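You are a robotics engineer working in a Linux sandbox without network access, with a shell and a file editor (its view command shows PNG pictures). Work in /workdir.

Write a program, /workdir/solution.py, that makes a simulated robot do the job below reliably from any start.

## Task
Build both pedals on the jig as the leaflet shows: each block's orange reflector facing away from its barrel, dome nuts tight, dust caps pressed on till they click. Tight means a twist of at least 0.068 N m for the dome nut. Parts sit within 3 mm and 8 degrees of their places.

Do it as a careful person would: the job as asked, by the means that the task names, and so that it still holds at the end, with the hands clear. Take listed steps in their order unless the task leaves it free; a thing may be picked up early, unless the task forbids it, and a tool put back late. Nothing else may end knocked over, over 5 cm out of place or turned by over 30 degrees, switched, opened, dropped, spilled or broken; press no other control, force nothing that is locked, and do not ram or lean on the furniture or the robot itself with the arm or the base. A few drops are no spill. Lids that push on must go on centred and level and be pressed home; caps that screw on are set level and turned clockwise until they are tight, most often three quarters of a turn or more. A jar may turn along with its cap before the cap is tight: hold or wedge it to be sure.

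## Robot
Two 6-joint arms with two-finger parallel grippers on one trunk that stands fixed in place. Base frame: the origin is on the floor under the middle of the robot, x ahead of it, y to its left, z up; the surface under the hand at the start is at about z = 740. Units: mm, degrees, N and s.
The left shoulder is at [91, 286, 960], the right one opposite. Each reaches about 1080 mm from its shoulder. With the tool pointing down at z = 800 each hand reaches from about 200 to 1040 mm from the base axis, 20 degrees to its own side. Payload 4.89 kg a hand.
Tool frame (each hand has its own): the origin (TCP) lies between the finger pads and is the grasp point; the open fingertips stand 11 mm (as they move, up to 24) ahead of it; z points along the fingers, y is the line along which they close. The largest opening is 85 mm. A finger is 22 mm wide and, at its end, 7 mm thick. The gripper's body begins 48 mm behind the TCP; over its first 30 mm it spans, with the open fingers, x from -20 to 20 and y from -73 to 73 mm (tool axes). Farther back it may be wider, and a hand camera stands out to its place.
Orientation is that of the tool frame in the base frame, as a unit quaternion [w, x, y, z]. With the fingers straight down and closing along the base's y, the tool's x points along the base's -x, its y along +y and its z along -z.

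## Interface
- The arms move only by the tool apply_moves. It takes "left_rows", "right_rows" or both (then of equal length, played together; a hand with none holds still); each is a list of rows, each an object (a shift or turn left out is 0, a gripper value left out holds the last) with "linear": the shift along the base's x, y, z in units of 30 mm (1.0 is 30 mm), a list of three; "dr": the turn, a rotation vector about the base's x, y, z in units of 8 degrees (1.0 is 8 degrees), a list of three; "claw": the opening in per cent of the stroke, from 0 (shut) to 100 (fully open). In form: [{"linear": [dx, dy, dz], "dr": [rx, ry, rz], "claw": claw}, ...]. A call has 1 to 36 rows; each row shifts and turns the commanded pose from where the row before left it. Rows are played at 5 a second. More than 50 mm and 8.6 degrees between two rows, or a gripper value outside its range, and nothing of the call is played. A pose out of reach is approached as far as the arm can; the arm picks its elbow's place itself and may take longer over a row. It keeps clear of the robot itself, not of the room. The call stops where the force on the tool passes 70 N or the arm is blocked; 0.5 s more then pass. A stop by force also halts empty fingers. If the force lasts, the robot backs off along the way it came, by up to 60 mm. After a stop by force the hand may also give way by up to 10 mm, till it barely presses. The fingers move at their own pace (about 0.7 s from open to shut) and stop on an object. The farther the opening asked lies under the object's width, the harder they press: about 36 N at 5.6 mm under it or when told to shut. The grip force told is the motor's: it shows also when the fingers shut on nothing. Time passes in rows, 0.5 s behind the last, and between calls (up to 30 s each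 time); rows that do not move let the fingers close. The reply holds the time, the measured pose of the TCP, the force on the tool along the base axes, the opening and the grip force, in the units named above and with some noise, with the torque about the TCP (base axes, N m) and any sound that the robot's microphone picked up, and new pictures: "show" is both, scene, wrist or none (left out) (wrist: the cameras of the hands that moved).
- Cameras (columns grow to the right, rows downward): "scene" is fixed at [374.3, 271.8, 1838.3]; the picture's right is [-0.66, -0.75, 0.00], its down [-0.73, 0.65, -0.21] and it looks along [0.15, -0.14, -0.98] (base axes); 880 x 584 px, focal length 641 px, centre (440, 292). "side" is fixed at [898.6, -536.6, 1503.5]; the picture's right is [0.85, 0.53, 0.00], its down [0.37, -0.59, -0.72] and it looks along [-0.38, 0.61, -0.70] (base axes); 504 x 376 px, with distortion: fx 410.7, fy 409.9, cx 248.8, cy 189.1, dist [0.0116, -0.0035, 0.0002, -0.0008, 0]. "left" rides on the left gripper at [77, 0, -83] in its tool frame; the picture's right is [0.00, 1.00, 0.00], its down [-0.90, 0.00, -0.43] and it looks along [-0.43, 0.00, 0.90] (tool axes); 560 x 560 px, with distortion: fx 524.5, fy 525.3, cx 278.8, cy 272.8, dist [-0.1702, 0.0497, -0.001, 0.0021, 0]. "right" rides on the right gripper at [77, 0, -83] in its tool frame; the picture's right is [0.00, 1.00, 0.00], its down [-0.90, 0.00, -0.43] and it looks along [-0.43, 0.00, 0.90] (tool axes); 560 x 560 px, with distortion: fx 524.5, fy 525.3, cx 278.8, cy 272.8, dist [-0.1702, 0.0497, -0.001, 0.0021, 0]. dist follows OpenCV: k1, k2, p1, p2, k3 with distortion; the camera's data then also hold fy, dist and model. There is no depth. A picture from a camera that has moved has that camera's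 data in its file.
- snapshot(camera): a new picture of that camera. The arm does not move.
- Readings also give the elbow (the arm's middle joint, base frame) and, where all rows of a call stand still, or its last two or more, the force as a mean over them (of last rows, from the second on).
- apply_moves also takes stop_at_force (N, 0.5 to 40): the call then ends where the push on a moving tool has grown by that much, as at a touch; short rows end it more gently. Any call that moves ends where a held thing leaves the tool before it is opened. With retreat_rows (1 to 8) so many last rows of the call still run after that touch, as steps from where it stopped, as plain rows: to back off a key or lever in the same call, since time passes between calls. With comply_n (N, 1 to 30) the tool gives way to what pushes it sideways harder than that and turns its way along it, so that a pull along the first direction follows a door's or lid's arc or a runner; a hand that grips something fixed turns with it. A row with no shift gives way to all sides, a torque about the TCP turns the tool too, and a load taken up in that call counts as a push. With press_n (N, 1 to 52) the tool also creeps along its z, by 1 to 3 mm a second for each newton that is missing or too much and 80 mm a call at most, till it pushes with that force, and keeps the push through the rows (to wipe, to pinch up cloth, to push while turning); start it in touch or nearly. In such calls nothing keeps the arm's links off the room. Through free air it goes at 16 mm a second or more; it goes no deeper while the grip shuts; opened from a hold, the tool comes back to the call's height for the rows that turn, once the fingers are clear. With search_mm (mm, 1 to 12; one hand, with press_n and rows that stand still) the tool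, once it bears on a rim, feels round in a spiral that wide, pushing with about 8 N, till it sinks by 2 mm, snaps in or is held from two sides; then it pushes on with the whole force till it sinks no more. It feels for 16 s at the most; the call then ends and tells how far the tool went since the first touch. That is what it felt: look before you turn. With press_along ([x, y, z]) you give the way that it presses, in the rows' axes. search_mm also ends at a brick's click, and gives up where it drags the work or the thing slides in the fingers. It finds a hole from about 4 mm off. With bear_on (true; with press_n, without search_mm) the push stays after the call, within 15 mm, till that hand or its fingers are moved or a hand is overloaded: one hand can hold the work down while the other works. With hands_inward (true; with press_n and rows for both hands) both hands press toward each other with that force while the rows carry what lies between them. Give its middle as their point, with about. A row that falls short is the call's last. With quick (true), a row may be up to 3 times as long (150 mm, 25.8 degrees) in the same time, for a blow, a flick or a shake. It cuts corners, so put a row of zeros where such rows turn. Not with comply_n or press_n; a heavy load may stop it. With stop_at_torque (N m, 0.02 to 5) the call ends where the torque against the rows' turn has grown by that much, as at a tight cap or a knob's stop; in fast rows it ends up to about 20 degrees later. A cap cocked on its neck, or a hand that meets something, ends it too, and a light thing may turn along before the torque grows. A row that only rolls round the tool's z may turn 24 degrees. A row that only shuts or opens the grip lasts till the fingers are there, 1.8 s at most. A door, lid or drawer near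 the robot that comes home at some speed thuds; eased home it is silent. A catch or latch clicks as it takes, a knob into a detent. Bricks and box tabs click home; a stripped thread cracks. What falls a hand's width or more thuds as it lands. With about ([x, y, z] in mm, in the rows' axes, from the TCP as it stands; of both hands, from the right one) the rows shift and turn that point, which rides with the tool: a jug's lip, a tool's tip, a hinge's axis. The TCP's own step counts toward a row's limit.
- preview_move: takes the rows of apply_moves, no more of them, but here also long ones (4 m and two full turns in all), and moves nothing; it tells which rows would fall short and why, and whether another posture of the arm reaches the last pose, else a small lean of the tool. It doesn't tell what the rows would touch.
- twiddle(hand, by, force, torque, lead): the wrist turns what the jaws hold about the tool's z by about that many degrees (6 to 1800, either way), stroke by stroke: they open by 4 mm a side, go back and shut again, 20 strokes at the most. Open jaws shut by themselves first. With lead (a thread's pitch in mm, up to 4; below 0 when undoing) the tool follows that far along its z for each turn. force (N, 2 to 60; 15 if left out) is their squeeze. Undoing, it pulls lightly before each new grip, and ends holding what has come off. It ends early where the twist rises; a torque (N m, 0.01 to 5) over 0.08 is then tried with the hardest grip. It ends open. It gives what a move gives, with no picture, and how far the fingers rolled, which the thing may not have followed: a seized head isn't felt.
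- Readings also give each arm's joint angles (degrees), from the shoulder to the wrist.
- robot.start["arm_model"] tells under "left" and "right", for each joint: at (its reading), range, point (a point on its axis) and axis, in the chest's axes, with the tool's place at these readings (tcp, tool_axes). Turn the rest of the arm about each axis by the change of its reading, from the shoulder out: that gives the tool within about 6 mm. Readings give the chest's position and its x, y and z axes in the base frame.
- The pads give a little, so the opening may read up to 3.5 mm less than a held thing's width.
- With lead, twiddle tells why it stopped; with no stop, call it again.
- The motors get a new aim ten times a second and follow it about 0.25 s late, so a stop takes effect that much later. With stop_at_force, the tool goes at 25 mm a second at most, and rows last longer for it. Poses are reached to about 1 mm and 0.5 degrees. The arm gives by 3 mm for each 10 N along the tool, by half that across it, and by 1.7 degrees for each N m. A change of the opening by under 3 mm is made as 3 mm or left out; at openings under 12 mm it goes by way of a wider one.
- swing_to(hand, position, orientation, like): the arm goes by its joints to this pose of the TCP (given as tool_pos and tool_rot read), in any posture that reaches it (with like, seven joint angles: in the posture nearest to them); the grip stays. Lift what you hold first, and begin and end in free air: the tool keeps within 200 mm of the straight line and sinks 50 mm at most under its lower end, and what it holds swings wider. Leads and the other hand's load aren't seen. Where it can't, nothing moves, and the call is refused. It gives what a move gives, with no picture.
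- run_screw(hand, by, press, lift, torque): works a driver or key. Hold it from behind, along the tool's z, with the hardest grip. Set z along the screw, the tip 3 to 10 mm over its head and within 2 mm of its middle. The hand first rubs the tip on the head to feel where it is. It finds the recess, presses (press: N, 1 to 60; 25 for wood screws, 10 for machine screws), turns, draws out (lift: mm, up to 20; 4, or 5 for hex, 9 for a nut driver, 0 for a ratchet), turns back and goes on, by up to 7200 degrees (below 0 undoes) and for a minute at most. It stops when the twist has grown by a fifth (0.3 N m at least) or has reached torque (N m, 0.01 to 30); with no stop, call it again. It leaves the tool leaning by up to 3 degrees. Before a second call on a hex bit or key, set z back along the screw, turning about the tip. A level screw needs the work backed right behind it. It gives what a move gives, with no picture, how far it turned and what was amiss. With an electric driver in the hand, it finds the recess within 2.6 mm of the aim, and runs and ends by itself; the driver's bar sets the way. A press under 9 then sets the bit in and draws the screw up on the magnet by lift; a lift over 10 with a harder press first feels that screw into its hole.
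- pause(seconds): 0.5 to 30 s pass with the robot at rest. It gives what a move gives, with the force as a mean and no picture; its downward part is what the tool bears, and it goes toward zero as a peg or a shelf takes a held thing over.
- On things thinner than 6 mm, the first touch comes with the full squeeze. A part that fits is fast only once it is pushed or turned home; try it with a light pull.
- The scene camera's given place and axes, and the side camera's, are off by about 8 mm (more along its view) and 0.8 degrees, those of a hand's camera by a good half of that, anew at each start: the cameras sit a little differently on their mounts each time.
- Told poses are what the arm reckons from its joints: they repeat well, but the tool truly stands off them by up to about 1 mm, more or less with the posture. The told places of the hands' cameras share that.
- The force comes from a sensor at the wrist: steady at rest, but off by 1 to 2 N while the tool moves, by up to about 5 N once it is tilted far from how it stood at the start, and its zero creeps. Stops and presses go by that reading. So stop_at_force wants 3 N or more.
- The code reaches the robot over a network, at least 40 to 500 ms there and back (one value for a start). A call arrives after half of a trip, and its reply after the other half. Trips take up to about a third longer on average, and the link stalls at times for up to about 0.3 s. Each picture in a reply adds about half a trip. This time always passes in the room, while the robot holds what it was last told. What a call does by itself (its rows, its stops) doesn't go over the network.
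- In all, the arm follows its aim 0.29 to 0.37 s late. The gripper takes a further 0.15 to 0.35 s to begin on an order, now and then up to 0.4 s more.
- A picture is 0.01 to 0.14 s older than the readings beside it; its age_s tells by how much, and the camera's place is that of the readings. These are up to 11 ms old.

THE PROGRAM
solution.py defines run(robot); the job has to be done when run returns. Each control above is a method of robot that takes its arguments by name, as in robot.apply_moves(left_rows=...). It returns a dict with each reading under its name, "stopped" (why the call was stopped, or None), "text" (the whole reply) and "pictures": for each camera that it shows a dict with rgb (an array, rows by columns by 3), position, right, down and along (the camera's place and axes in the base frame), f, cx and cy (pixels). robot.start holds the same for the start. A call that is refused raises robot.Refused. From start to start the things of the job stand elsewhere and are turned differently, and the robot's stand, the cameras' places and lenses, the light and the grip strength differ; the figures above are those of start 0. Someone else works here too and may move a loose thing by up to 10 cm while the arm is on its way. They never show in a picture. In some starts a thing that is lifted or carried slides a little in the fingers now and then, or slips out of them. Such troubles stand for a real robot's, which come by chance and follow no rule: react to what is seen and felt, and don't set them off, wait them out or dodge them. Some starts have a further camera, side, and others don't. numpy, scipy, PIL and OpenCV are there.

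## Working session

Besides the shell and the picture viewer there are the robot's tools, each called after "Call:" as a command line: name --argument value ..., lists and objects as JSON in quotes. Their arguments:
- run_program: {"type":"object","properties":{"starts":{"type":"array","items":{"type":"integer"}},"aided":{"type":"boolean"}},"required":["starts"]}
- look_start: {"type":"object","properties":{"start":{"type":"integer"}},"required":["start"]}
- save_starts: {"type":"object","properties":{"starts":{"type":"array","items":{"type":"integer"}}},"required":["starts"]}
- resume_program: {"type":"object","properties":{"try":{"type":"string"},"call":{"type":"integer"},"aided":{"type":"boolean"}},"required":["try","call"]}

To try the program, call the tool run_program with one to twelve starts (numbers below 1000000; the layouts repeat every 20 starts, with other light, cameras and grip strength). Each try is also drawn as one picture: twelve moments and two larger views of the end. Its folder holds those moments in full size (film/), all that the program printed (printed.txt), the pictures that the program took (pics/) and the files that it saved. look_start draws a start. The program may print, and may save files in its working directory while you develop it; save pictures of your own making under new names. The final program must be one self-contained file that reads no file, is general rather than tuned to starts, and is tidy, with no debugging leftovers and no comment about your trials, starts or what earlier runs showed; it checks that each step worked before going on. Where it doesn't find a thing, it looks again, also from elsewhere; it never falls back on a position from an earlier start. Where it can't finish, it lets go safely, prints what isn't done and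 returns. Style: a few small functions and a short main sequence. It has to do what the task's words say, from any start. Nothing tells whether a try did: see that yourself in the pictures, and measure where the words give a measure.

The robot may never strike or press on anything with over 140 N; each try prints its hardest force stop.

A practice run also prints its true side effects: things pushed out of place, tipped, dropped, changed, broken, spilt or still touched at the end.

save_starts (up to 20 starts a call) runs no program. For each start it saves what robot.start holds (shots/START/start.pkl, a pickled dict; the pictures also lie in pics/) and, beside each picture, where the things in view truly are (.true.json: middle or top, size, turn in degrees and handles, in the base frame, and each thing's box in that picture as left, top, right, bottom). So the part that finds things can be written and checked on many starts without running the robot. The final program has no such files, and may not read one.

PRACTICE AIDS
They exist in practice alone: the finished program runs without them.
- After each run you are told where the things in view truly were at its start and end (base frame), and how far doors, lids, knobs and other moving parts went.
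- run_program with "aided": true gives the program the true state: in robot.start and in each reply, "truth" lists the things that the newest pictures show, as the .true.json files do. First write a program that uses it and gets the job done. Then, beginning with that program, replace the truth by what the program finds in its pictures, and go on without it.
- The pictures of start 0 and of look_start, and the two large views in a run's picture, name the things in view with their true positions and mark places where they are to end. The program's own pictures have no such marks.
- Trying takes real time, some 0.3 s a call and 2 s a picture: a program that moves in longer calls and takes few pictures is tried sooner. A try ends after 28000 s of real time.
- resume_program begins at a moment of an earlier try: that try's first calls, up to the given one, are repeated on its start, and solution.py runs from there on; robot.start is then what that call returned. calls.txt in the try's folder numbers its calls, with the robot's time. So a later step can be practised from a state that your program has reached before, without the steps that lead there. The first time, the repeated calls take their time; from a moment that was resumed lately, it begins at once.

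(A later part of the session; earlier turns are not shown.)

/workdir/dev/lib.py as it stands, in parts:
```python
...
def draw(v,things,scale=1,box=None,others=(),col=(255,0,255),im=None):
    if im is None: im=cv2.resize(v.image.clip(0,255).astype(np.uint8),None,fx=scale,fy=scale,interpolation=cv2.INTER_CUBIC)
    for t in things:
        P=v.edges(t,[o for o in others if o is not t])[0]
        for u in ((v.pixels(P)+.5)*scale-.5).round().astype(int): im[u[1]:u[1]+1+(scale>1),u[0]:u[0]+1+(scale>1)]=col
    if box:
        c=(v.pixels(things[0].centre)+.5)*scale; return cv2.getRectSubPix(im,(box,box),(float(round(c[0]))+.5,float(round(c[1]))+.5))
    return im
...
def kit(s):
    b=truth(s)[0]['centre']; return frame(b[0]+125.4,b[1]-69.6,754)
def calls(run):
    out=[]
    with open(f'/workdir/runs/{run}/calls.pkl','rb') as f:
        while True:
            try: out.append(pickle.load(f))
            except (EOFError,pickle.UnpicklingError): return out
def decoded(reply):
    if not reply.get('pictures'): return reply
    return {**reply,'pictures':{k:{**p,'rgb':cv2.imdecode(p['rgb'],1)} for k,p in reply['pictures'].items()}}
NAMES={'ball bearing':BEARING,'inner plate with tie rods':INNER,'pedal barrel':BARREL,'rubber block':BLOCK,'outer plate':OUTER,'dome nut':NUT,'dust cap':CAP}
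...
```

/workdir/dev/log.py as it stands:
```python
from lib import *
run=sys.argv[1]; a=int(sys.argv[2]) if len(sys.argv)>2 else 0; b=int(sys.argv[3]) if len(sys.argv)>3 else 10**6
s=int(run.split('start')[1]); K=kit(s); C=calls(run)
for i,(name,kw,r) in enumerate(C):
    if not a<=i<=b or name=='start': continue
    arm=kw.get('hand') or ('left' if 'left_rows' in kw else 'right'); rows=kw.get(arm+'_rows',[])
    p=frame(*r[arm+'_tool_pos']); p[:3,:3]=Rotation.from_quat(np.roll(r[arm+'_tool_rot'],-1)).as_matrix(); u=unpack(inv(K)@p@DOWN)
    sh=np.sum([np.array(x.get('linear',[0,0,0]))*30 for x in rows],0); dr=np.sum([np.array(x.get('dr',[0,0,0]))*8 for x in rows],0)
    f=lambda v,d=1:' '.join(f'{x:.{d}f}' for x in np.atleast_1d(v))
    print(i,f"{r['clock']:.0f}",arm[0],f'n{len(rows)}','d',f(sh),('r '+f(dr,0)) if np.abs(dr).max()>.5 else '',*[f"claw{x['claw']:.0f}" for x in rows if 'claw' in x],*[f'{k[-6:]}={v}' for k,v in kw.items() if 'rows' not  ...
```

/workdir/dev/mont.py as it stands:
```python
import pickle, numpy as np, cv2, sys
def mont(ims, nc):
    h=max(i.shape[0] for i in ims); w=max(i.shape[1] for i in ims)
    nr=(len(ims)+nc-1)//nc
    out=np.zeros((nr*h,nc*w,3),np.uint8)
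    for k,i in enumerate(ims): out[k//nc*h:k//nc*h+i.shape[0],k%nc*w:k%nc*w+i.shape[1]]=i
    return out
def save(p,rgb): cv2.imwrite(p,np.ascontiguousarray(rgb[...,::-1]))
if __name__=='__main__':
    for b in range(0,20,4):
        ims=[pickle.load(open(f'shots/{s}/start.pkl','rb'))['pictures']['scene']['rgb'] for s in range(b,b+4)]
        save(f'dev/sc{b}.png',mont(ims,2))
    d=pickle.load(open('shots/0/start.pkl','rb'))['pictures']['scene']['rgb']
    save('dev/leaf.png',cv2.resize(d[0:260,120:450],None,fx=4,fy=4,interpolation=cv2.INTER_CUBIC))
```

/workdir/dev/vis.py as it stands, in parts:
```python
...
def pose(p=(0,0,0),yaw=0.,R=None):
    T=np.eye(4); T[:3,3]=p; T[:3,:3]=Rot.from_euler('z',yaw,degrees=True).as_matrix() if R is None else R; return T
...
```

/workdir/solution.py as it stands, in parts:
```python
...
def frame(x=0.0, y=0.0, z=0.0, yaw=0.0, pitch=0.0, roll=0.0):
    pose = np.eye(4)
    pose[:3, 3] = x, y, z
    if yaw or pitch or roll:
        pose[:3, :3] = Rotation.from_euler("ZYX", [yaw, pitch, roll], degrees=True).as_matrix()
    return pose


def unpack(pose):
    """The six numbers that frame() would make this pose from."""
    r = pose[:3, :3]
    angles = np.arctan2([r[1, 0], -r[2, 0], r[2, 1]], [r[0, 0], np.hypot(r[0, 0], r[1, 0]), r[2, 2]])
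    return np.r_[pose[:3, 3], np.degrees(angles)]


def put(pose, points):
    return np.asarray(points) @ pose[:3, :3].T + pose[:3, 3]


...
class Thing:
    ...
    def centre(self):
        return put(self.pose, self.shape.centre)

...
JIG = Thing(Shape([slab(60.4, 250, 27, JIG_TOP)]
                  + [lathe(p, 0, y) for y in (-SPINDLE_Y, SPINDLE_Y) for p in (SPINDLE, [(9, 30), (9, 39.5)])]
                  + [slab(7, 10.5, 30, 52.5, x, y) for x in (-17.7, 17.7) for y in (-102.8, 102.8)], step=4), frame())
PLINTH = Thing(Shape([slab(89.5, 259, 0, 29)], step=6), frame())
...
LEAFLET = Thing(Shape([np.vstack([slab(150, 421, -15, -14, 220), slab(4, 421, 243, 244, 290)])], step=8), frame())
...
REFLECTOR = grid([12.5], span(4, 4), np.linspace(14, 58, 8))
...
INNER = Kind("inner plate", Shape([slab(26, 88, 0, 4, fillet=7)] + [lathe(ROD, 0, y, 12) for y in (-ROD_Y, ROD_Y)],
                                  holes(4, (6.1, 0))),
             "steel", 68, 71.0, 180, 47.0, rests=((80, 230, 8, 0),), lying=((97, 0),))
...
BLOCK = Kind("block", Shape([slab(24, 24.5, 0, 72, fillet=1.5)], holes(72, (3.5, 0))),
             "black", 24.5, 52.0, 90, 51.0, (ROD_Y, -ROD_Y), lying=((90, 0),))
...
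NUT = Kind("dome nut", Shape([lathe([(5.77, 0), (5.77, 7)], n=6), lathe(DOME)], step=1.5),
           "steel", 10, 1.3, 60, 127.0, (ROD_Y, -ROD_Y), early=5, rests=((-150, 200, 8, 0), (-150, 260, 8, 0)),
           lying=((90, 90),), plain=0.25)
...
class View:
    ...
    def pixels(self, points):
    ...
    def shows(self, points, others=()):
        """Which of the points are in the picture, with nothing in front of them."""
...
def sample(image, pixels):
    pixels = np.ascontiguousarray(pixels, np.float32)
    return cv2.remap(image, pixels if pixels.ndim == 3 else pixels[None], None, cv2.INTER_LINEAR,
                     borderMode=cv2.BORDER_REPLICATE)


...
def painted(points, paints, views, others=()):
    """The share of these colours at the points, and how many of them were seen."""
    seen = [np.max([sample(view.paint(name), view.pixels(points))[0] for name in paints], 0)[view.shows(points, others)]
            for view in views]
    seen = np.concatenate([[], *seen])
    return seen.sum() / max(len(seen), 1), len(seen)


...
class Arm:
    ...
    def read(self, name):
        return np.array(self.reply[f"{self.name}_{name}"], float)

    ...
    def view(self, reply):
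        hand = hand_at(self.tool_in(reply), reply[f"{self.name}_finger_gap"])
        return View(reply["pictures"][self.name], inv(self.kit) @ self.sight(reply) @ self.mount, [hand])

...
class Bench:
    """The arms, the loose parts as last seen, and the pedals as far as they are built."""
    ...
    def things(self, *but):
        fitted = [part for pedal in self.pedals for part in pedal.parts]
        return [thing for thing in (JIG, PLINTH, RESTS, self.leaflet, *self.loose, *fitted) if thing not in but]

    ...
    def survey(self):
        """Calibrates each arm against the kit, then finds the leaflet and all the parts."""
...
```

```bash
cd /workdir/dev; python3 log.py 010_start12 > /tmp/l12.txt; grep -n "left the tool" /tmp/l12.txt | cut -c1-200; awk '$2>=940 && $2<=1060' /tmp/l12.txt | cut -c1-200
```

```text
430:430 987 l n12 d 145.1 -216.6 131.8 r 0 0 50 | @ -72.3 142.8 196.1 30.9 0.0 0.3 F 0.2 0.4 0.2 Tz 0.01 g 0.0 30.6 stopped in row 8 (left hand): the held thing left the tool; the commanded pose is no
449:449 1040 l n10 d 146.0 -154.5 143.6 r 0 -0 33 | @ -150.2 201.2 179.3 21.4 -0.3 0.2 F 0.0 2.1 -0.1 Tz 0.01 g 0.0 27.8 stopped in row 4 (left hand): the held thing left the tool; the commanded pose 
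402 940 l n1 d 0.0 0.0 0.0  | @ 0.9 104.2 152.5 23.7 0.0 -0.1 F -0.2 1.3 0.7 Tz 0.11 g 10.3 38.2  
403 941 l n1 d 0.0 0.0 0.0  | @ 0.9 104.2 152.5 23.7 0.0 -0.1 F -0.5 1.3 0.6 Tz 0.09 g 10.3 37.2  
404 943 l n1 d 0.0 0.0 0.0  | @ 0.9 104.2 152.5 23.7 0.0 -0.1 F -0.6 1.1 0.5 Tz 0.08 g 10.3 37.8  
405 944 l n1 d 0.0 0.0 0.0 r 0 0 -4 | @ 1.0 104.2 152.5 20.0 0.0 -0.1 F -0.5 1.3 0.8 Tz 0.24 g 10.3 37.8  
406 945 l n1 d 0.0 0.0 0.0  | @ 1.0 104.2 152.6 19.9 0.0 -0.1 F -0.3 1.6 0.6 Tz 0.13 g 10.3 38.1  
407 946 l n1 d 0.0 0.0 0.0  | @ 0.9 104.2 152.5 19.8 0.0 -0.1 F -0.7 1.4 0.5 Tz 0.11 g 10.3 37.5  
408 948 l n1 d 0.0 0.0 0.0  | @ 0.9 104.2 152.5 19.8 0.0 -0.1 F -0.7 1.2 0.5 Tz 0.1 g 10.3 38.0  
409 949 l n1 d 0.0 0.0 0.0 r 0 0 -4 | @ 1.0 104.2 152.6 16.0 -0.0 0.0 F -0.8 1.6 0.9 Tz 0.26 g 10.3 37.3  
410 950 l n1 d 0.0 0.0 0.0  | @ 1.0 104.2 152.6 15.7 -0.0 0.0 F -0.6 1.6 1.3 Tz 0.16 g 10.3 37.7  
411 951 l n1 d 0.0 0.0 0.0  | @ 1.0 104.2 152.6 15.7 -0.0 0.0 F -0.9 1.8 1.2 Tz 0.13 g 10.3 38.2  
412 953 l n1 d 0.0 0.0 0.0  | @ 1.0 104.2 152.6 15.7 -0.0 0.0 F -1.0 1.8 1.3 Tz 0.11 g 10.3 37.8  
413 954 l n1 d 0.0 0.0 0.0 r 0 0 -4 | @ 1.0 104.2 152.6 12.3 -0.0 0.0 F -0.8 1.0 1.1 Tz 0.26 g 10.3 37.5  
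414 955 l n1 d 0.0 0.0 0.0  | @ 1.1 104.1 152.6 11.9 -0.0 0.0 F -0.7 1.0 0.9 Tz 0.22 g 10.3 38.3  
415 956 l n1 d 0.0 0.0 0.0  | @ 1.1 104.1 152.7 11.8 -0.0 0.0 F -0.8 0.8 1.3 Tz 0.15 g 10.3 37.9  
416 958 l n1 d 0.0 0.0 0.0  | @ 1.0 104.1 152.6 11.8 -0.0 0.0 F -0.9 1.0 1.0 Tz 0.12 g 10.3 37.9  
417 960 l n1 d 0.0 0.0 0.0  claw21 | @ 1.0 104.1 152.6 11.8 -0.0 0.0 F -1.1 1.2 0.7 Tz 0.01 g 18.4 0.1  
418 961 l n2 d 0.0 0.0 32.7  | @ 0.6 104.2 184.7 11.8 -0.0 0.0 F -0.4 1.5 -0.2 Tz 0.02 g 18.4 0.1  
419 963 l n1 d 0.0 0.0 0.0  claw100 | @ 0.6 104.3 184.6 11.8 -0.0 0.0 F -0.4 1.7 0.2 Tz 0.01 g 85.2 0.1  
420 965 l n3 d -25.7 -35.4 30.6  | @ -26.0 69.0 215.4 11.8 -0.1 0.1 F -0.3 0.9 0.8 Tz 0.01 g 85.2 0.1  
421 966 l n1 d 0.0 0.0 0.0  show=wrist | @ -25.8 69.2 215.3 11.8 -0.0 0.0 F -0.4 1.0 0.5 Tz 0.0 g 85.2 0.1  
422 969 l n8 d -124.9 190.7 -80.1 r -0 -0 -14 | @ -150.4 259.6 135.6 -2.1 0.1 -0.2 F -0.1 1.3 0.1 Tz 0.01 g 85.2 0.0  
423 970 l n1 d 0.0 0.0 0.0  show=wrist | @ -150.3 259.5 135.6 -2.1 -0.0 -0.1 F -0.3 1.2 0.1 Tz 0.0 g 85.2 0.1  
424 973 l n1 d 0.0 0.0 0.0  claw28 | @ -150.3 259.5 135.6 -2.1 -0.0 -0.1 F -0.8 1.3 0.2 Tz 0.01 g 24.4 0.0  
425 974 l n1 d -0.3 0.7 0.0 r 0 -0 6 | @ -150.1 260.8 135.6 3.7 0.0 -0.2 F -1.3 1.2 1.1 Tz 0.0 g 24.4 0.1  
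426 979 l n21 d -0.5 -0.6 -102.3  _force=5.0 | @ -150.1 260.5 32.3 3.7 0.1 -0.2 F -0.5 1.3 0.4 Tz 0.02 g 24.4 0.1  
427 981 l n1 d 0.0 0.0 0.0  claw0 | @ -150.2 260.4 32.4 3.7 0.0 -0.2 F -0.9 1.5 0.9 Tz 0.03 g 10.0 37.6  
428 982 l n1 d 0.0 0.0 0.0  show=wrist | @ -150.2 260.4 32.4 3.7 0.0 -0.2 F -0.6 1.8 0.5 Tz 0.02 g 10.0 37.9  
429 984 l n4 d 0.0 0.0 25.0  | @ -150.1 260.6 57.3 3.7 0.0 -0.2 F -0.5 0.9 1.0 Tz -0.01 g 10.0 37.8  
430 987 l n12 d 145.1 -216.6 131.8 r 0 0 50 | @ -72.3 142.8 196.1 30.9 0.0 0.3 F 0.2 0.4 0.2 Tz 0.01 g 0.0 30.6 stopped in row 8 (left hand): the held thing left the tool; the commanded pose is now th
431 989 l n1 d 0.0 0.0 0.0  claw35 | @ -72.2 142.7 196.1 30.9 0.0 0.3 F -0.7 2.2 0.0 Tz 0.01 g 30.0 0.1  
432 991 l n1 d 0.0 0.0 0.0  claw100 | @ -72.2 142.7 196.1 30.9 0.0 0.3 F -0.4 1.9 0.3 Tz 0.01 g 85.2 0.0  
433 993 l n5 d -45.1 0.1 14.1 r -0 -0 -31 | @ -117.5 142.9 210.2 -0.1 -0.1 0.1 F -0.8 1.8 0.5 Tz 0.0 g 85.2 0.0  
434 994 l n1 d 0.0 0.0 0.0  show=wrist | @ -117.3 142.8 210.3 -0.0 -0.1 0.1 F -0.8 1.5 0.0 Tz 0.0 g 85.2 0.1  
435 999 l n16 d 67.5 -39.0 -0.1 r -0 -0 120 | @ -50.1 104.6 210.5 120.0 0.3 0.1 F -0.3 1.1 0.4 Tz 0.01 g 85.2 0.1  
436 1000 l n1 d 0.0 0.0 0.0  show=wrist | @ -50.3 104.7 210.4 120.0 0.3 0.1 F -0.8 1.1 0.7 Tz 0.0 g 85.2 0.0  
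437 1008 l n32 d 0.5 77.1 -0.2 r 1 -1 -240 | @ -50.0 181.5 210.5 -120.1 -0.1 -0.2 F -0.4 0.8 -0.3 Tz 0.0 g 85.2 0.1  
438 1009 l n1 d 0.0 0.0 0.0  show=wrist | @ -50.0 181.5 210.4 -120.0 -0.1 -0.2 F -0.4 1.4 -0.1 Tz 0.0 g 85.2 0.1  
439 1018 l n16 d -100.9 18.3 -75.2 r 0 -0 104 | @ -150.7 199.8 134.8 -15.9 -0.1 -0.1 F -0.7 1.1 0.9 Tz 0.02 g 85.2 0.1  
440 1019 l n1 d 0.0 0.0 0.0  show=wrist | @ -150.6 199.8 134.9 -15.9 -0.2 -0.1 F -0.5 1.4 0.7 Tz 0.03 g 85.2 0.0  
441 1023 l n11 d 1.1 0.2 0.3 r 0 0 49 | @ -149.3 199.1 135.7 32.6 0.2 0.1 F -0.5 1.4 -0.3 Tz 0.01 g 85.2 0.1  
442 1024 l n1 d 0.0 0.0 0.0  show=wrist | @ -149.5 199.1 135.6 32.6 0.2 0.1 F -0.6 1.8 0.2 Tz 0.01 g 85.2 0.0  
443 1027 l n1 d 0.0 0.0 0.0  claw28 | @ -149.5 199.1 135.6 32.6 0.2 0.1 F -0.4 1.7 -0.1 Tz 0.01 g 24.4 0.1  
444 1028 l n2 d -0.8 1.4 0.0 r 0 -0 -11 | @ -150.7 200.9 135.8 21.3 0.2 0.2 F -1.1 1.0 0.4 Tz 0.02 g 24.4 0.0  
445 1034 l n22 d 0.4 -0.4 -108.3  _force=5.0 | @ -150.6 201.1 27.6 21.4 -0.3 0.2 F -0.2 1.5 0.1 Tz 0.02 g 24.4 0.1  
446 1036 l n1 d 0.0 0.0 0.0  claw0 | @ -150.2 199.8 27.4 21.3 -0.2 0.1 F 1.1 -1.5 0.0 Tz 0.03 g 8.8 37.4  
447 1037 l n1 d 0.0 0.0 0.0  show=wrist | @ -150.2 199.8 27.4 21.3 -0.2 -0.0 F 0.9 -1.6 0.0 Tz 0.03 g 8.8 37.3  
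448 1039 l n4 d 0.0 0.0 25.0  | @ -151.4 198.1 48.2 21.3 0.2 -0.1 F 4.1 -4.6 -27.4 Tz -0.03 g 8.8 37.6  
449 1040 l n10 d 146.0 -154.5 143.6 r 0 -0 33 | @ -150.2 201.2 179.3 21.4 -0.3 0.2 F 0.0 2.1 -0.1 Tz 0.01 g 0.0 27.8 stopped in row 4 (left hand): the held thing left the tool; the commanded pose is n
450 1042 l n1 d 0.0 0.0 0.0  claw35 | @ -150.4 201.1 179.5 21.4 -0.2 0.2 F -0.8 1.4 0.1 Tz 0.0 g 30.0 0.0  
451 1045 l n1 d 0.0 0.0 0.0  claw100 | @ -150.4 201.0 179.5 21.4 -0.2 0.2 F -0.6 1.4 0.0 Tz 0.01 g 85.2 0.0  
452 1046 l n4 d -44.8 0.2 30.7 r -0 0 -21 | @ -195.2 201.4 210.2 -0.2 -0.3 -0.1 F -0.1 0.9 0.2 Tz -0.01 g 85.2 0.1  
453 1048 l n1 d 0.0 0.0 0.0  show=wrist | @ -195.0 201.4 210.2 -0.1 -0.2 -0.1 F -0.3 1.2 0.4 Tz -0.01 g 85.2 0.0  
454 1052 l n16 d 67.3 -39.2 -0.0 r -0 0 120 | @ -127.9 162.8 210.6 120.3 0.3 -0.0 F -0.2 0.8 -0.5 Tz 0.01 g 85.2 0.0  
455 1054 l n1 d 0.0 0.0 0.0  show=wrist | @ -128.1 162.9 210.6 120.3 0.3 -0.0 F -0.9 0.6 -0.3 Tz 0.01 g 85.2 0.0  
```

View /workdir/runs/010_start12/film.png

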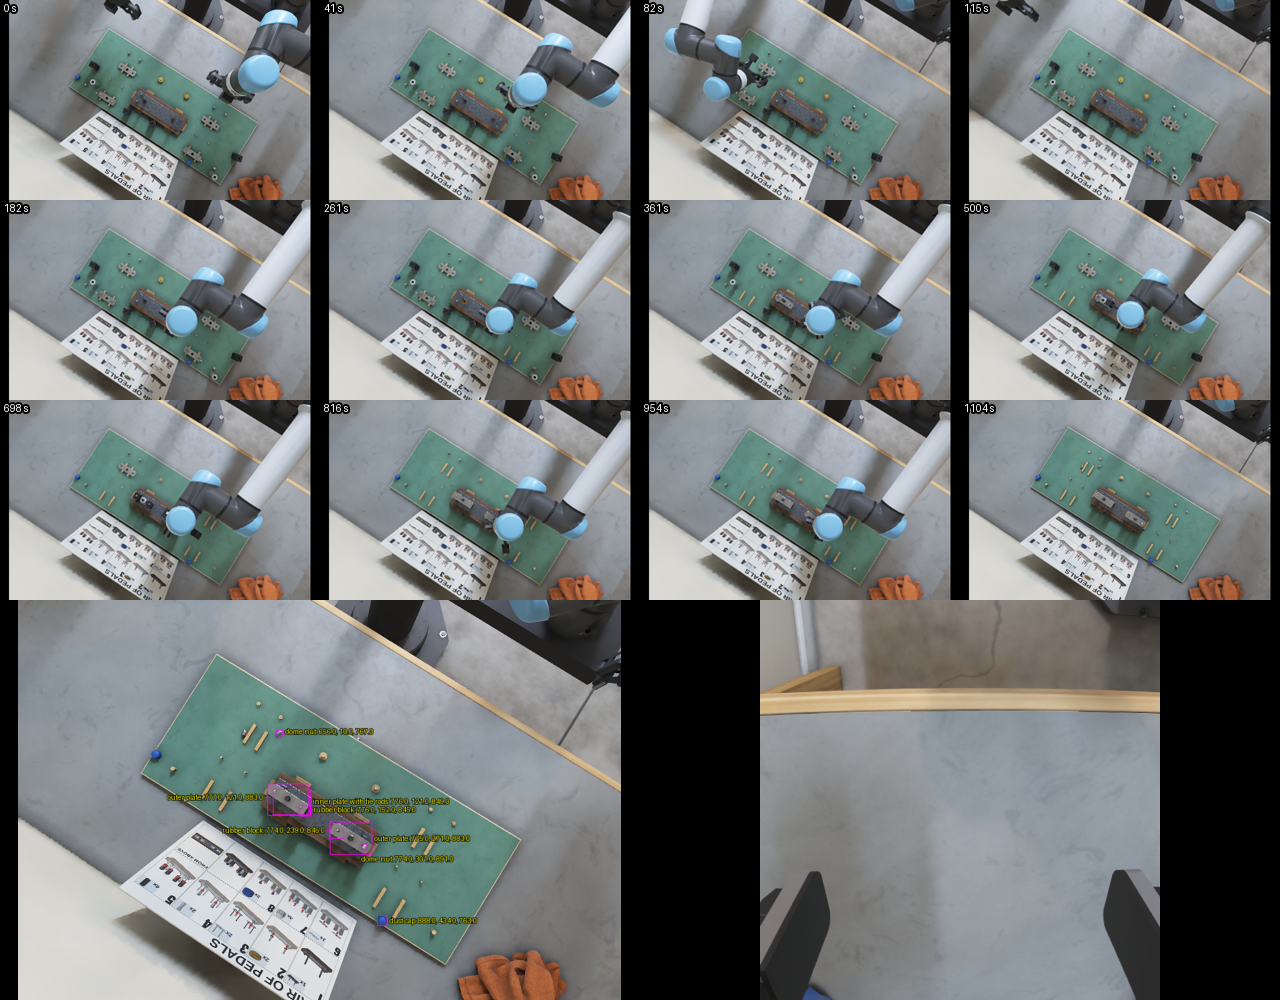

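```bash
cd /workdir && ls -la --time-style=full-iso solution.py runs/010_start*/calls.pkl runs/010_start*/film.png runs/010_start1/pics | head -16; ls -la --time-style=full-iso runs/010_start1/pics | tail -2; cd dev; python3 log.py 010_start0 > /tmp/l0.txt; awk '$2>=596 && $2<=640' /tmp/l0.txt | cut -c1-200; python3 log.py 010_start1 > /tmp/l1.txt;  awk '$2>=369 && $2<=421' /tmp/l1.txt | cut -c1-200
```

```text
-rw-r--r-- 1 agent agent 78875392 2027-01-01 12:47:53.436792565 +0000 runs/010_start0/calls.pkl
-rw-r--r-- 1 agent agent  1551785 1970-01-01 00:00:00.000000000 +0000 runs/010_start0/film.png
-rw-r--r-- 1 agent agent 46801915 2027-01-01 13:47:05.982995800 +0000 runs/010_start1/calls.pkl
-rw-r--r-- 1 agent agent  1473677 1970-01-01 00:00:00.000000000 +0000 runs/010_start1/film.png
-rw-r--r-- 1 agent agent 47629405 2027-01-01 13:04:40.436829370 +0000 runs/010_start12/calls.pkl
-rw-r--r-- 1 agent agent  1502268 1970-01-01 00:00:00.000000000 +0000 runs/010_start12/film.png
-rw-r--r-- 1 agent agent 53015646 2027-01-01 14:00:09.620951049 +0000 runs/010_start4/calls.pkl
-rw-r--r-- 1 agent agent  1479539 1970-01-01 00:00:00.000000000 +0000 runs/010_start4/film.png
-rw-r--r-- 1 agent agent    53903 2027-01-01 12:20:50.532733249 +0000 solution.py

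runs/010_start1/pics:
total 42140
drwxr-xr-x 2 agent agent  12288 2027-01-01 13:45:50.051302356 +0000 .
drwxr-xr-x 4 agent agent   4096 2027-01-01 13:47:51.776924082 +0000 ..
-rw-r--r-- 1 agent agent    271 1970-01-01 00:00:00.000000000 +0000 000_left.json
-rw-r--r-- 1 agent agent 346726 1970-01-01 00:00:00.000000000 +0000 000_left.png
-rw-r--r-- 1 agent agent    274 1970-01-01 00:00:00.000000000 +0000 889_right.json
-rw-r--r-- 1 agent agent 442123 1970-01-01 00:00:00.000000000 +0000 889_right.png
288 596 l n1 d 0.0 0.0 0.0  show=wrist | @ 1.5 100.8 216.0 -92.1 0.3 -0.0 F -0.6 0.2 0.3 Tz -0.02 g 85.0 0.1  
289 600 l n12 d -352.9 274.8 85.1 r -0 -0 92 | @ -351.0 375.2 300.6 0.1 -0.2 -0.1 F -0.1 0.5 -0.1 Tz -0.01 g 85.0 0.0  
290 603 r n14 d 271.3 440.4 -164.3 r -0 0 90 | @ -80.9 -224.0 136.6 89.9 0.2 0.1 F -0.5 -0.3 -0.4 Tz -0.02 g 85.0 0.0  
291 604 r n1 d 0.0 0.0 0.0  show=wrist | @ -80.7 -224.4 136.8 89.9 0.2 0.1 F -0.4 -0.2 -0.4 Tz -0.01 g 85.0 0.1  
292 606 r n1 d 0.0 0.0 0.0  claw47 | @ -80.7 -224.5 136.0 89.8 -0.1 -0.2 F 0.0 -0.3 -0.9 Tz -0.01 g 41.0 0.1  
293 607 r n1 d 0.1 -0.7 0.0  | @ -80.4 -225.6 135.7 90.3 0.2 0.1 F 0.0 0.7 -0.7 Tz -0.02 g 41.0 0.0  
294 612 r n21 d -0.2 0.4 -102.7  _force=5.0 | @ -80.1 -225.5 33.6 89.8 -0.4 0.2 F 0.3 -0.1 0.0 Tz -0.02 g 41.0 0.1  
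295 614 r n1 d 0.0 0.0 0.0  claw0 | @ -80.2 -225.1 35.8 89.8 -0.4 0.2 F -1.2 -0.3 5.3 Tz -0.06 g 0.0 25.7  
296 616 r n1 d 0.0 0.0 0.0  claw47 | @ -80.3 -225.2 35.9 89.8 -0.4 0.2 F 0.7 -0.4 -0.4 Tz -0.02 g 40.2 0.0  
297 618 r n1 d 0.0 0.0 0.0  claw100 | @ -80.3 -225.1 36.0 89.8 -0.4 0.2 F 0.9 -0.3 -0.2 Tz -0.02 g 85.0 0.0  
298 622 r n16 d -45.3 0.0 174.4 r -1 0 -90 | @ -125.8 -225.8 208.3 0.3 -0.0 0.0 F 0.1 0.8 -0.8 Tz -0.02 g 85.0 0.0  
299 623 r n1 d 0.0 0.0 0.0  show=wrist | @ -125.9 -225.8 208.2 0.2 -0.0 0.0 F 0.3 0.2 -0.9 Tz -0.04 g 85.0 0.0  
300 627 r n16 d 67.8 -38.4 2.2 r 0 0 120 | @ -58.9 -264.5 209.9 119.7 0.1 0.1 F -0.4 0.4 -0.3 Tz -0.03 g 85.0 0.0  
301 628 r n1 d 0.0 0.0 0.0  show=wrist | @ -59.0 -264.4 209.9 119.7 0.1 0.1 F -0.3 0.4 0.1 Tz -0.03 g 85.0 0.0  
302 635 r n32 d 1.0 78.2 0.5 r -0 -0 -240 | @ -58.5 -187.0 210.0 -119.9 -0.0 -0.4 F 0.3 -0.2 -0.9 Tz -0.02 g 85.0 0.0  
303 636 r n1 d 0.0 0.0 0.0  show=wrist | @ -58.5 -187.1 210.0 -119.7 -0.0 -0.4 F 0.3 -0.2 -1.0 Tz -0.02 g 85.0 0.0  
175 369 r n2 d -18.0 -17.7 29.9  | @ -20.2 -93.0 214.4 44.7 0.0 -0.1 F 0.9 -0.4 0.0 Tz -0.02 g 85.2 0.1  
176 370 r n1 d 0.0 0.0 0.0  show=wrist | @ -20.1 -93.1 214.3 44.6 0.3 -0.1 F 0.5 -0.5 -0.3 Tz -0.01 g 85.2 0.1  
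177 374 r n15 d -431.3 -471.3 84.8 r 0 -0 -45 | @ -451.9 -563.9 299.8 0.3 -0.3 0.1 F 0.9 -0.3 -0.3 Tz -0.03 g 85.2 0.0  
178 378 l n16 d 480.3 -469.0 -89.4  | @ 27.8 5.9 209.6 -0.1 0.0 0.5 F -0.3 0.1 -0.3 Tz 0.0 g 84.8 0.1  
179 379 l n1 d 0.0 0.0 0.0  show=wrist | @ 27.9 6.6 209.8 -0.1 -0.1 0.2 F -0.1 0.1 -0.2 Tz -0.02 g 84.8 0.0  
180 383 l n16 d 32.5 -21.2 0.2 r -0 -0 120 | @ 60.0 -13.8 209.8 120.2 0.1 0.1 F -0.2 0.1 -0.1 Tz 0.0 g 84.8 0.1  
181 384 l n1 d 0.0 0.0 0.0  show=wrist | @ 60.0 -13.6 210.0 120.0 0.2 0.0 F 0.1 0.2 0.0 Tz 0.0 g 84.8 0.0  
182 388 l n14 d 13.1 20.6 -75.0 r 0 -1 -90 | @ 73.8 6.1 134.8 30.0 0.0 -0.5 F -0.2 -0.3 -0.2 Tz 0.01 g 84.8 0.1  
183 389 l n1 d 0.0 0.0 0.0  show=wrist | @ 73.7 6.1 134.7 30.0 0.0 -0.5 F -0.3 -0.7 0.1 Tz 0.0 g 84.8 0.0  
184 391 l n1 d 0.0 0.0 0.0  claw45 | @ 73.7 6.1 134.7 30.0 0.0 -0.5 F -0.8 -0.6 0.0 Tz 0.01 g 38.8 0.1  
185 392 l n1 d -0.5 0.8 0.0 r 0 -0 -2 | @ 72.8 6.9 134.7 28.0 -0.5 -0.4 F 0.0 0.3 -0.4 Tz 0.0 g 38.8 0.0  
186 395 l n12 d 0.4 0.0 -59.4  _force=5.0 | @ 73.1 7.1 74.9 27.5 -0.0 -0.5 F -0.2 0.1 0.6 Tz 0.01 g 38.8 0.0  
187 397 l n1 d 0.0 0.0 0.0  claw0 | @ 73.1 7.0 75.0 27.5 -0.0 -0.5 F -0.1 0.0 0.8 Tz 0.01 g 23.2 39.2  
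188 398 l n1 d 0.0 0.0 0.0  show=wrist | @ 73.1 7.0 75.0 27.5 -0.0 -0.5 F 0.5 0.2 1.2 Tz 0.0 g 23.2 38.6  
189 399 l n4 d 0.0 0.0 25.0  | @ 72.9 7.3 100.1 27.5 -0.0 -0.5 F -0.2 0.1 -0.9 Tz -0.01 g 23.2 38.5  
190 403 l n13 d -73.6 98.1 139.7 r 0 0 63 | @ -0.9 105.2 239.7 90.3 -0.2 -0.1 F -0.1 -0.3 -0.8 Tz 0.0 g 22.8 38.1  
191 404 l n1 d 0.0 0.0 0.0  show=wrist | @ -0.8 105.3 239.6 90.3 -0.2 -0.0 F 0.1 0.1 -0.7 Tz 0.0 g 22.8 39.4  
192 405 l n2 d 0.3 -0.5 -25.1 r -1 -0 -1 | @ -0.6 104.5 214.5 89.8 0.5 -0.0 F -0.1 0.1 -0.2 Tz 0.0 g 22.8 39.0  
193 408 l n9 d 0.0 0.0 -13.0  _force=5.0 | @ -0.2 104.6 201.9 89.8 0.5 -0.0 F -0.3 -0.3 -0.5 Tz 0.0 g 22.8 38.7  
194 411 l n14 d 0.0 0.0 -69.9  _force=5.0 | @ 0.1 105.0 131.4 89.8 0.5 -0.0 F 0.1 -0.7 -0.3 Tz 0.01 g 22.8 38.9  
195 414 l n8 d 0.0 0.0 -7.4  _force=5.0 | @ -0.2 105.0 125.6 89.8 0.6 -0.0 F -0.5 0.5 3.2 Tz 0.0 g 22.8 39.1  
196 415 l n1 d 0.0 0.0 0.0  claw38 | @ 0.0 105.1 124.7 89.8 0.6 -0.0 F 0.2 0.1 -0.1 Tz 0.01 g 32.0 0.0  
197 416 l n3 d 0.0 0.0 58.0  | @ -0.2 104.8 182.7 89.8 0.6 -0.1 F -0.2 0.2 -0.3 Tz -0.01 g 32.0 0.1  
198 418 l n1 d 0.0 0.0 0.0  claw100 | @ -0.2 104.7 182.4 89.8 0.6 -0.0 F 0.0 -0.3 -0.3 Tz -0.01 g 84.8 0.1  
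199 419 l n3 d -0.3 -55.2 32.6 r 1 -0 -0 | @ -1.1 49.2 214.7 89.8 -0.1 -0.1 F 0.0 0.5 -0.2 Tz -0.01 g 84.8 0.1  
200 420 l n1 d 0.0 0.0 0.0  show=wrist | @ -1.0 49.3 215.0 89.8 -0.0 -0.2 F -0.3 -0.3 -0.5 Tz -0.01 g 84.8 0.0  
```

```bash
cd /workdir/dev && cat > replay.py <<'E'
"""Helpers to look at recorded runs with the current source."""
from lib import *
import os
class Done(Exception): pass
class Replay:
    Refused=RuntimeError
    def __init__(s,run,upto): s.C=calls(run); s.start=decoded(s.C[0][2]); s.i=0; s.upto=upto
    def __getattr__(s,name):
        def call(**kw):
            s.i+=1
            if s.i>s.upto or s.i>=len(s.C): raise Done
            return decoded(s.C[s.i][2])
        return call
def number(run): return int(run.split('start')[1])
def opened(run):
    """A bench with the run's calibration (cached), and the run's calls."""
    r=Replay(run,10**6); f=f'/workdir/dev/cache/{run}.pkl'
    if not os.path.exists(f):
        ns={}; exec(open(f'/workdir/runs/{run}/solution.py').read().split('# ---- development only')[0],ns)
        b=ns['Bench'](r); ns['Bench'].detect=lambda *a,**k:None; b.survey()
        os.makedirs('/workdir/dev/cache',exist_ok=True); pickle.dump(([(a.kit,a.mount) for a in b.arms],b.leaflet.pose),open(f,'wb'))
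    cal,leaf=pickle.load(open(f,'rb')); b=Bench(r); b.leaflet=Thing(LEAFLET.shape,leaf)
    for a,(k,m) in zip(b.arms,cal): a.kit,a.mount=k,m
    return b,r.C
def view_at(b,C,i):
    name,kw,r=C[i]; a=b.arms['left_rows' not in kw]; a.reply=decoded(r); return a,a.view(a.reply)
def truth_at(run,C,i):
    K=kit(number(run)); out=[]
    for t in C[i][2].get('truth') or []:
        k=NAMES.get(t['name'])
        if k: out.append(Thing(k.shape,inv(K)@frame(*t['centre'],t['yaw']+(90 if k in (INNER,NUT) else 0),t['tilt'])@frame(*-k.shape.centre),k))
    return out
def sheet(ims,cols,name='a.png'):
    ims=list(ims); ims+=[np.zeros_like(ims[0])]*(-len(ims)%cols)
    cv2.imwrite('/workdir/dev/'+name,np.vstack([np.hstack(ims[i:i+cols]) for i in range(0,len(ims),cols)])[...,::-1])
E
grep -n "show" /tmp/l12.txt | awk '$2>570 && $2<660' | cut -c1-120
cat > t12.py <<'E'
from replay import *
ims=[]
for run,idx,at in (('010_start1',(179,181,183,191),(73,7)),):
    b,C=opened(run)
    for i in idx:
        a,v=view_at(b,C,i); blk=min([t for t in truth_at(run,C,i) if t.kind is BLOCK],key=lambda t:norm(t.centre[:2]-at))
        print(i,unpack(blk.pose),[ (np.round(painted(put(blk.pose@frame(yaw=y),REFLECTOR),('orange',),[v],b.things()),2),round(put(inv(blk.pose@frame(yaw=y)),v.eye)[0])) for y in (0,90,180,270)])
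        ims.append(draw(v,[blk],1))
sheet(ims,4)
E
python3 t12.py
```

```text
243:243 580 l n1 d 0.0 0.0 0.0  show=wrist | @ -59.8 393.8 210.7 0.1 0.5 0.0 F -0.2 0.9 0.5 Tz 0.01 g 85.2 0.1  
245:245 585 l n1 d 0.0 0.0 0.0  show=wrist | @ 7.8 355.5 210.7 119.6 -0.2 0.4 F -0.8 2.0 0.2 Tz 0.02 g 85.2 0.0  
247:247 594 l n1 d 0.0 0.0 0.0  show=wrist | @ 7.3 432.4 210.6 -119.3 0.1 -0.5 F 0.3 1.1 0.3 Tz 0.02 g 85.2 0.1  
249:249 602 l n1 d 0.0 0.0 0.0  show=wrist | @ -36.0 355.6 210.8 59.3 -0.1 0.1 F -0.5 1.3 -0.1 Tz 0.01 g 85.2 0.2  
251:251 608 l n1 d 0.0 0.0 0.0  show=wrist | @ -37.7 432.4 210.9 -59.7 -0.0 0.2 F -0.3 0.9 0.4 Tz 0.0 g 85.2 0.2  
253:253 615 l n1 d 0.0 0.0 0.0  show=wrist | @ -13.9 394.9 134.3 105.0 -0.4 0.0 F 0.5 1.4 0.7 Tz 0.03 g 85.2 0.0  
258:258 625 l n1 d 0.0 0.0 0.0  show=wrist | @ -14.1 393.7 75.6 106.1 -0.3 0.6 F -0.1 1.5 1.0 Tz 0.03 g 24.0 37.8  
261:261 636 l n1 d 0.0 0.0 0.0  show=wrist | @ 0.0 -107.2 241.3 -90.3 -0.0 -0.2 F -0.5 1.2 0.8 Tz 0.03 g 24.0 38.3  
270:270 656 l n1 d 0.0 0.0 0.0  show=wrist | @ -0.2 -50.1 214.7 -90.3 -0.1 0.1 F -0.5 0.7 0.4 Tz 0.01 g 85.2 0.0  
179 [ 73.6   6.6   0.  -59.   -0.    0. ] [(array([ 0., 24.]), -61), (array([ 0., 24.]), -101), (array([ 0., 24.]), 61), (array([ 0., 24.]), 101)]
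181 [ 73.6   6.6   0.  -59.   -0.    0. ] [(array([ 0.01, 24.  ]), 83), (array([ 0.06, 24.  ]), -23), (array([ 0., 24.]), -83), (array([ 0., 24.]), 23)]
183 [ 73.6   6.6   0.  -59.   -0.    0. ] [(array([ 0., 24.]), -2), (array([ 0., 24.]), -72), (array([ 0., 24.]), 2), (array([ 0., 24.]), 72)]
191 [ -1.4 105.6 165.    3.   -0.    0. ] [(array([ 0., 24.]), -3), (array([ 0., 24.]), -73), (array([ 0., 12.]), 3), (array([ 0., 24.]), 73)]
```

View /workdir/dev/a.png

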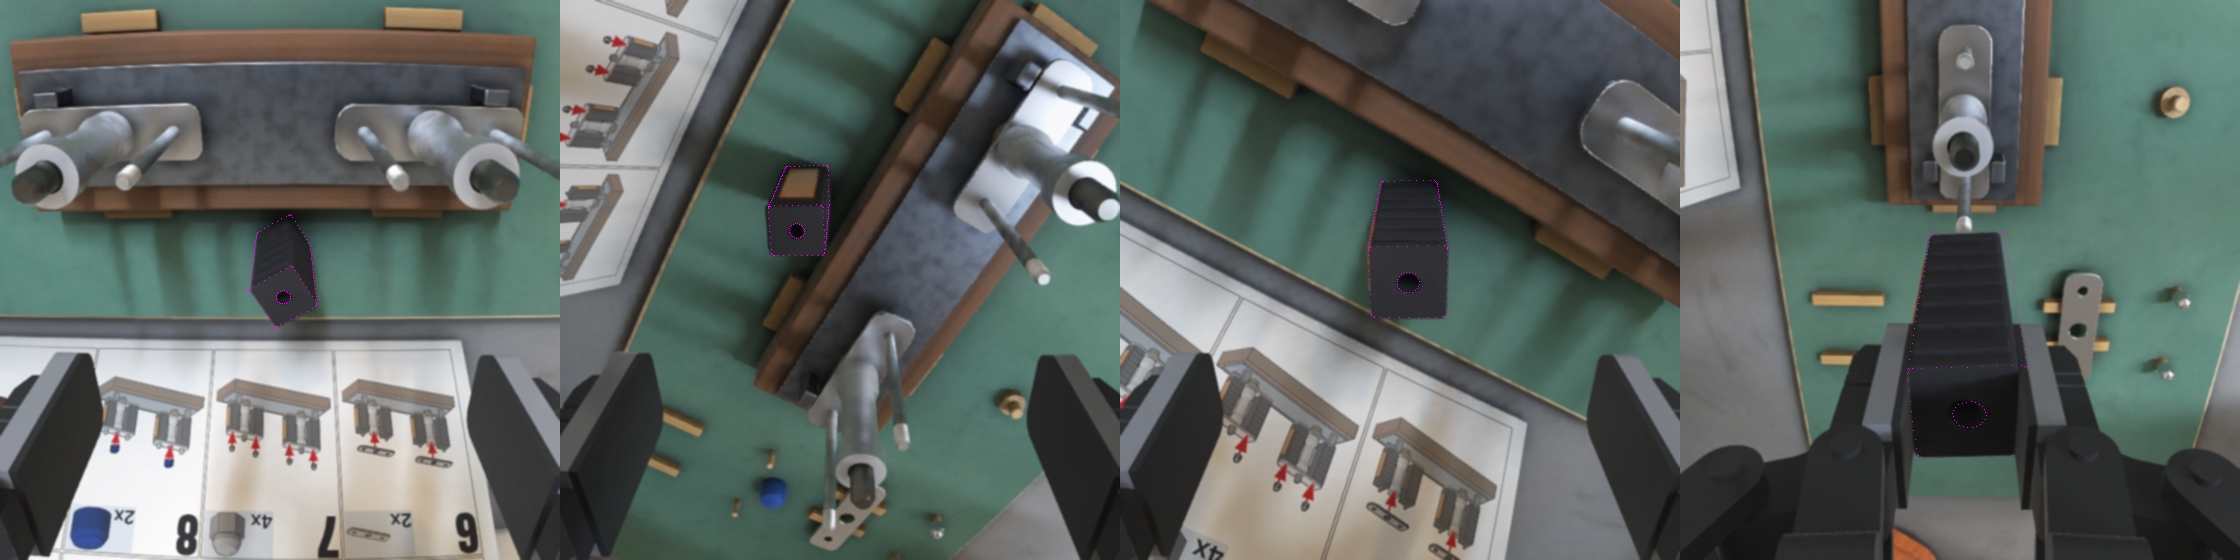

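```bash
cd /workdir/dev && cat > t13.py <<'E'
from replay import *
rows=[]
for run in ('010_start1','010_start0','010_start4','010_start12'):
    b,C=opened(run)
    for i,(n,kw,r) in enumerate(C):
        if not kw.get('show') or r['clock']>660: continue
        a,v=view_at(b,C,i); T=truth_at(run,C,i)
        for blk in [t for t in T if t.kind is BLOCK and t.pose[2,2]>.9 and t.pose[2,3]<10]:
            oth=[JIG,PLINTH,*[t for t in T if t is not blk]]
            if norm(v.eye-blk.centre)>420: continue
            for y in (0,90,180,270):
                f=blk.pose@frame(yaw=y); e=put(inv(f),v.eye)-[12,0,36]; c=e[0]/norm(e)
                P=put(f,REFLECTOR); sh=v.shows(P,oth)
                if c>.1 and sh.sum()>16:
                    col=np.median(np.log(sample(v.image,v.pixels(P[sh]))[0]+8),0)
                    rows.append((number(run),y==0,c,col[0]-col[2],col[0]-col[1],col[0]))
R=np.array(rows)
for refl in (1,0):
  for lo,hi in ((.1,.15),(.15,.2),(.2,.25),(.25,.3),(.3,.4),(.4,1)):
    m=(R[:,1]==refl)&(R[:,2]>=lo)&(R[:,2]<hi)
    if m.any(): print(refl,lo,m.sum(),'r-b',np.percentile(R[m,3],[0,10,50,90,100]),'r-g',np.percentile(R[m,4],[0,10,50,90,100]),'r',np.percentile(R[m,5],[0,50,100]))
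E
python3 t13.py; grep -n -i twiddle ../runs/00[4-7]*/printed.txt ../runs/00[4-7]*/solution.py | head -5 | cut -c1-250
```

```text
1 0.1 4 r-b [0.24 0.3  0.46 0.49 0.49] r-g [0.03 0.07 0.16 0.18 0.18] r [4.57 4.84 4.98]
1 0.15 18 r-b [0.58 0.59 0.76 0.93 0.98] r-g [0.23 0.25 0.32 0.39 0.41] r [4.68 5.13 5.36]
1 0.2 8 r-b [0.68 0.71 0.84 0.93 1.01] r-g [0.28 0.28 0.38 0.4  0.41] r [5.12 5.19 5.3 ]
1 0.25 18 r-b [0.53 0.67 0.96 1.16 1.3 ] r-g [0.22 0.33 0.4  0.49 0.52] r [4.76 5.11 5.38]
1 0.3 29 r-b [0.66 0.83 1.08 1.34 1.72] r-g [0.35 0.37 0.43 0.51 0.6 ] r [4.69 5.07 5.46]
1 0.4 41 r-b [0.95 1.1  1.52 2.05 2.16] r-g [0.38 0.44 0.53 0.62 0.63] r [4.69 5.18 5.51]
0 0.1 24 r-b [-0.18 -0.15 -0.06  0.02  0.16] r-g [-0.11 -0.06 -0.02  0.    0.05] r [3.37 3.8  4.17]
0 0.15 29 r-b [-0.17 -0.11 -0.04  0.12  0.13] r-g [-0.08 -0.06 -0.01  0.04  0.06] r [3.33 3.69 4.04]
0 0.2 25 r-b [-0.15 -0.11 -0.05  0.12  0.17] r-g [-0.07 -0.06 -0.01  0.04  0.06] r [3.43 3.69 4.07]
0 0.25 19 r-b [-0.14 -0.13 -0.04  0.05  0.13] r-g [-0.06 -0.05 -0.01  0.01  0.05] r [3.35 3.71 4.06]
0 0.3 50 r-b [-0.14 -0.11 -0.07  0.04  0.16] r-g [-0.06 -0.05 -0.02  0.02  0.04] r [3.24 3.76 4.13]
0 0.4 85 r-b [-0.16 -0.13 -0.07  0.01  0.17] r-g [-0.08 -0.05 -0.03  0.02  0.06] r [3.28 3.63 4.08]
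../runs/005_start0/printed.txt:23:twiddle 255.4 [681.3 250.8 910.7] [ 0.7 -0.5  0. ] F [-0.4  0.   0.2] T [-0.02 -0.06 -0.04] g 16.0 0.1  ['fingers rolled: 720.0', 'strokes: 6']
../runs/006_start0/printed.txt:1:twiddle 305.8 [682.8 250.1 910.7] [ 0.7 -0.8 -0.3] F [-0.2  0.   0.1] T [-0.03 -0.06 -0.01] g 17.2 0.1  ['fingers rolled: 720.0', 'strokes: 6']
../runs/006_start0/printed.txt:4:twiddle 357.4 [683.2 249.6 910.2] [ 0.8 -0.7 -0.5] F [-0.1  0.1 -0.4] T [-0.03 -0.03 -0.01] g 16.0 0.0  ['fingers rolled: 720.0', 'strokes: 6']
../runs/006_start0/printed.txt:7:twiddle 371.0 [683.2 249.4 910.4] [  0.8  -0.3 -22.6] F [-0.3  0.4 -0.6] T [-0.1  -0.03 -0.01] g 16.0 0.0 the twist at the wrist rose to the torque asked for ['fingers rolled: 9.0', 'strokes: 2', 'stopped: the twist a
../runs/006_start0/printed.txt:10:twiddle 384.1 [683.9 249.4 910.4] [  0.8  -0.6 -30.3] F [ 0.4  0.  -0.1] T [-0.04  0.02 -0.02] g 16.4 0.2 the twist at the wrist rose to the torque asked for ['fingers rolled: 1.0', 'strokes: 2', 'stopped: the twist 
```

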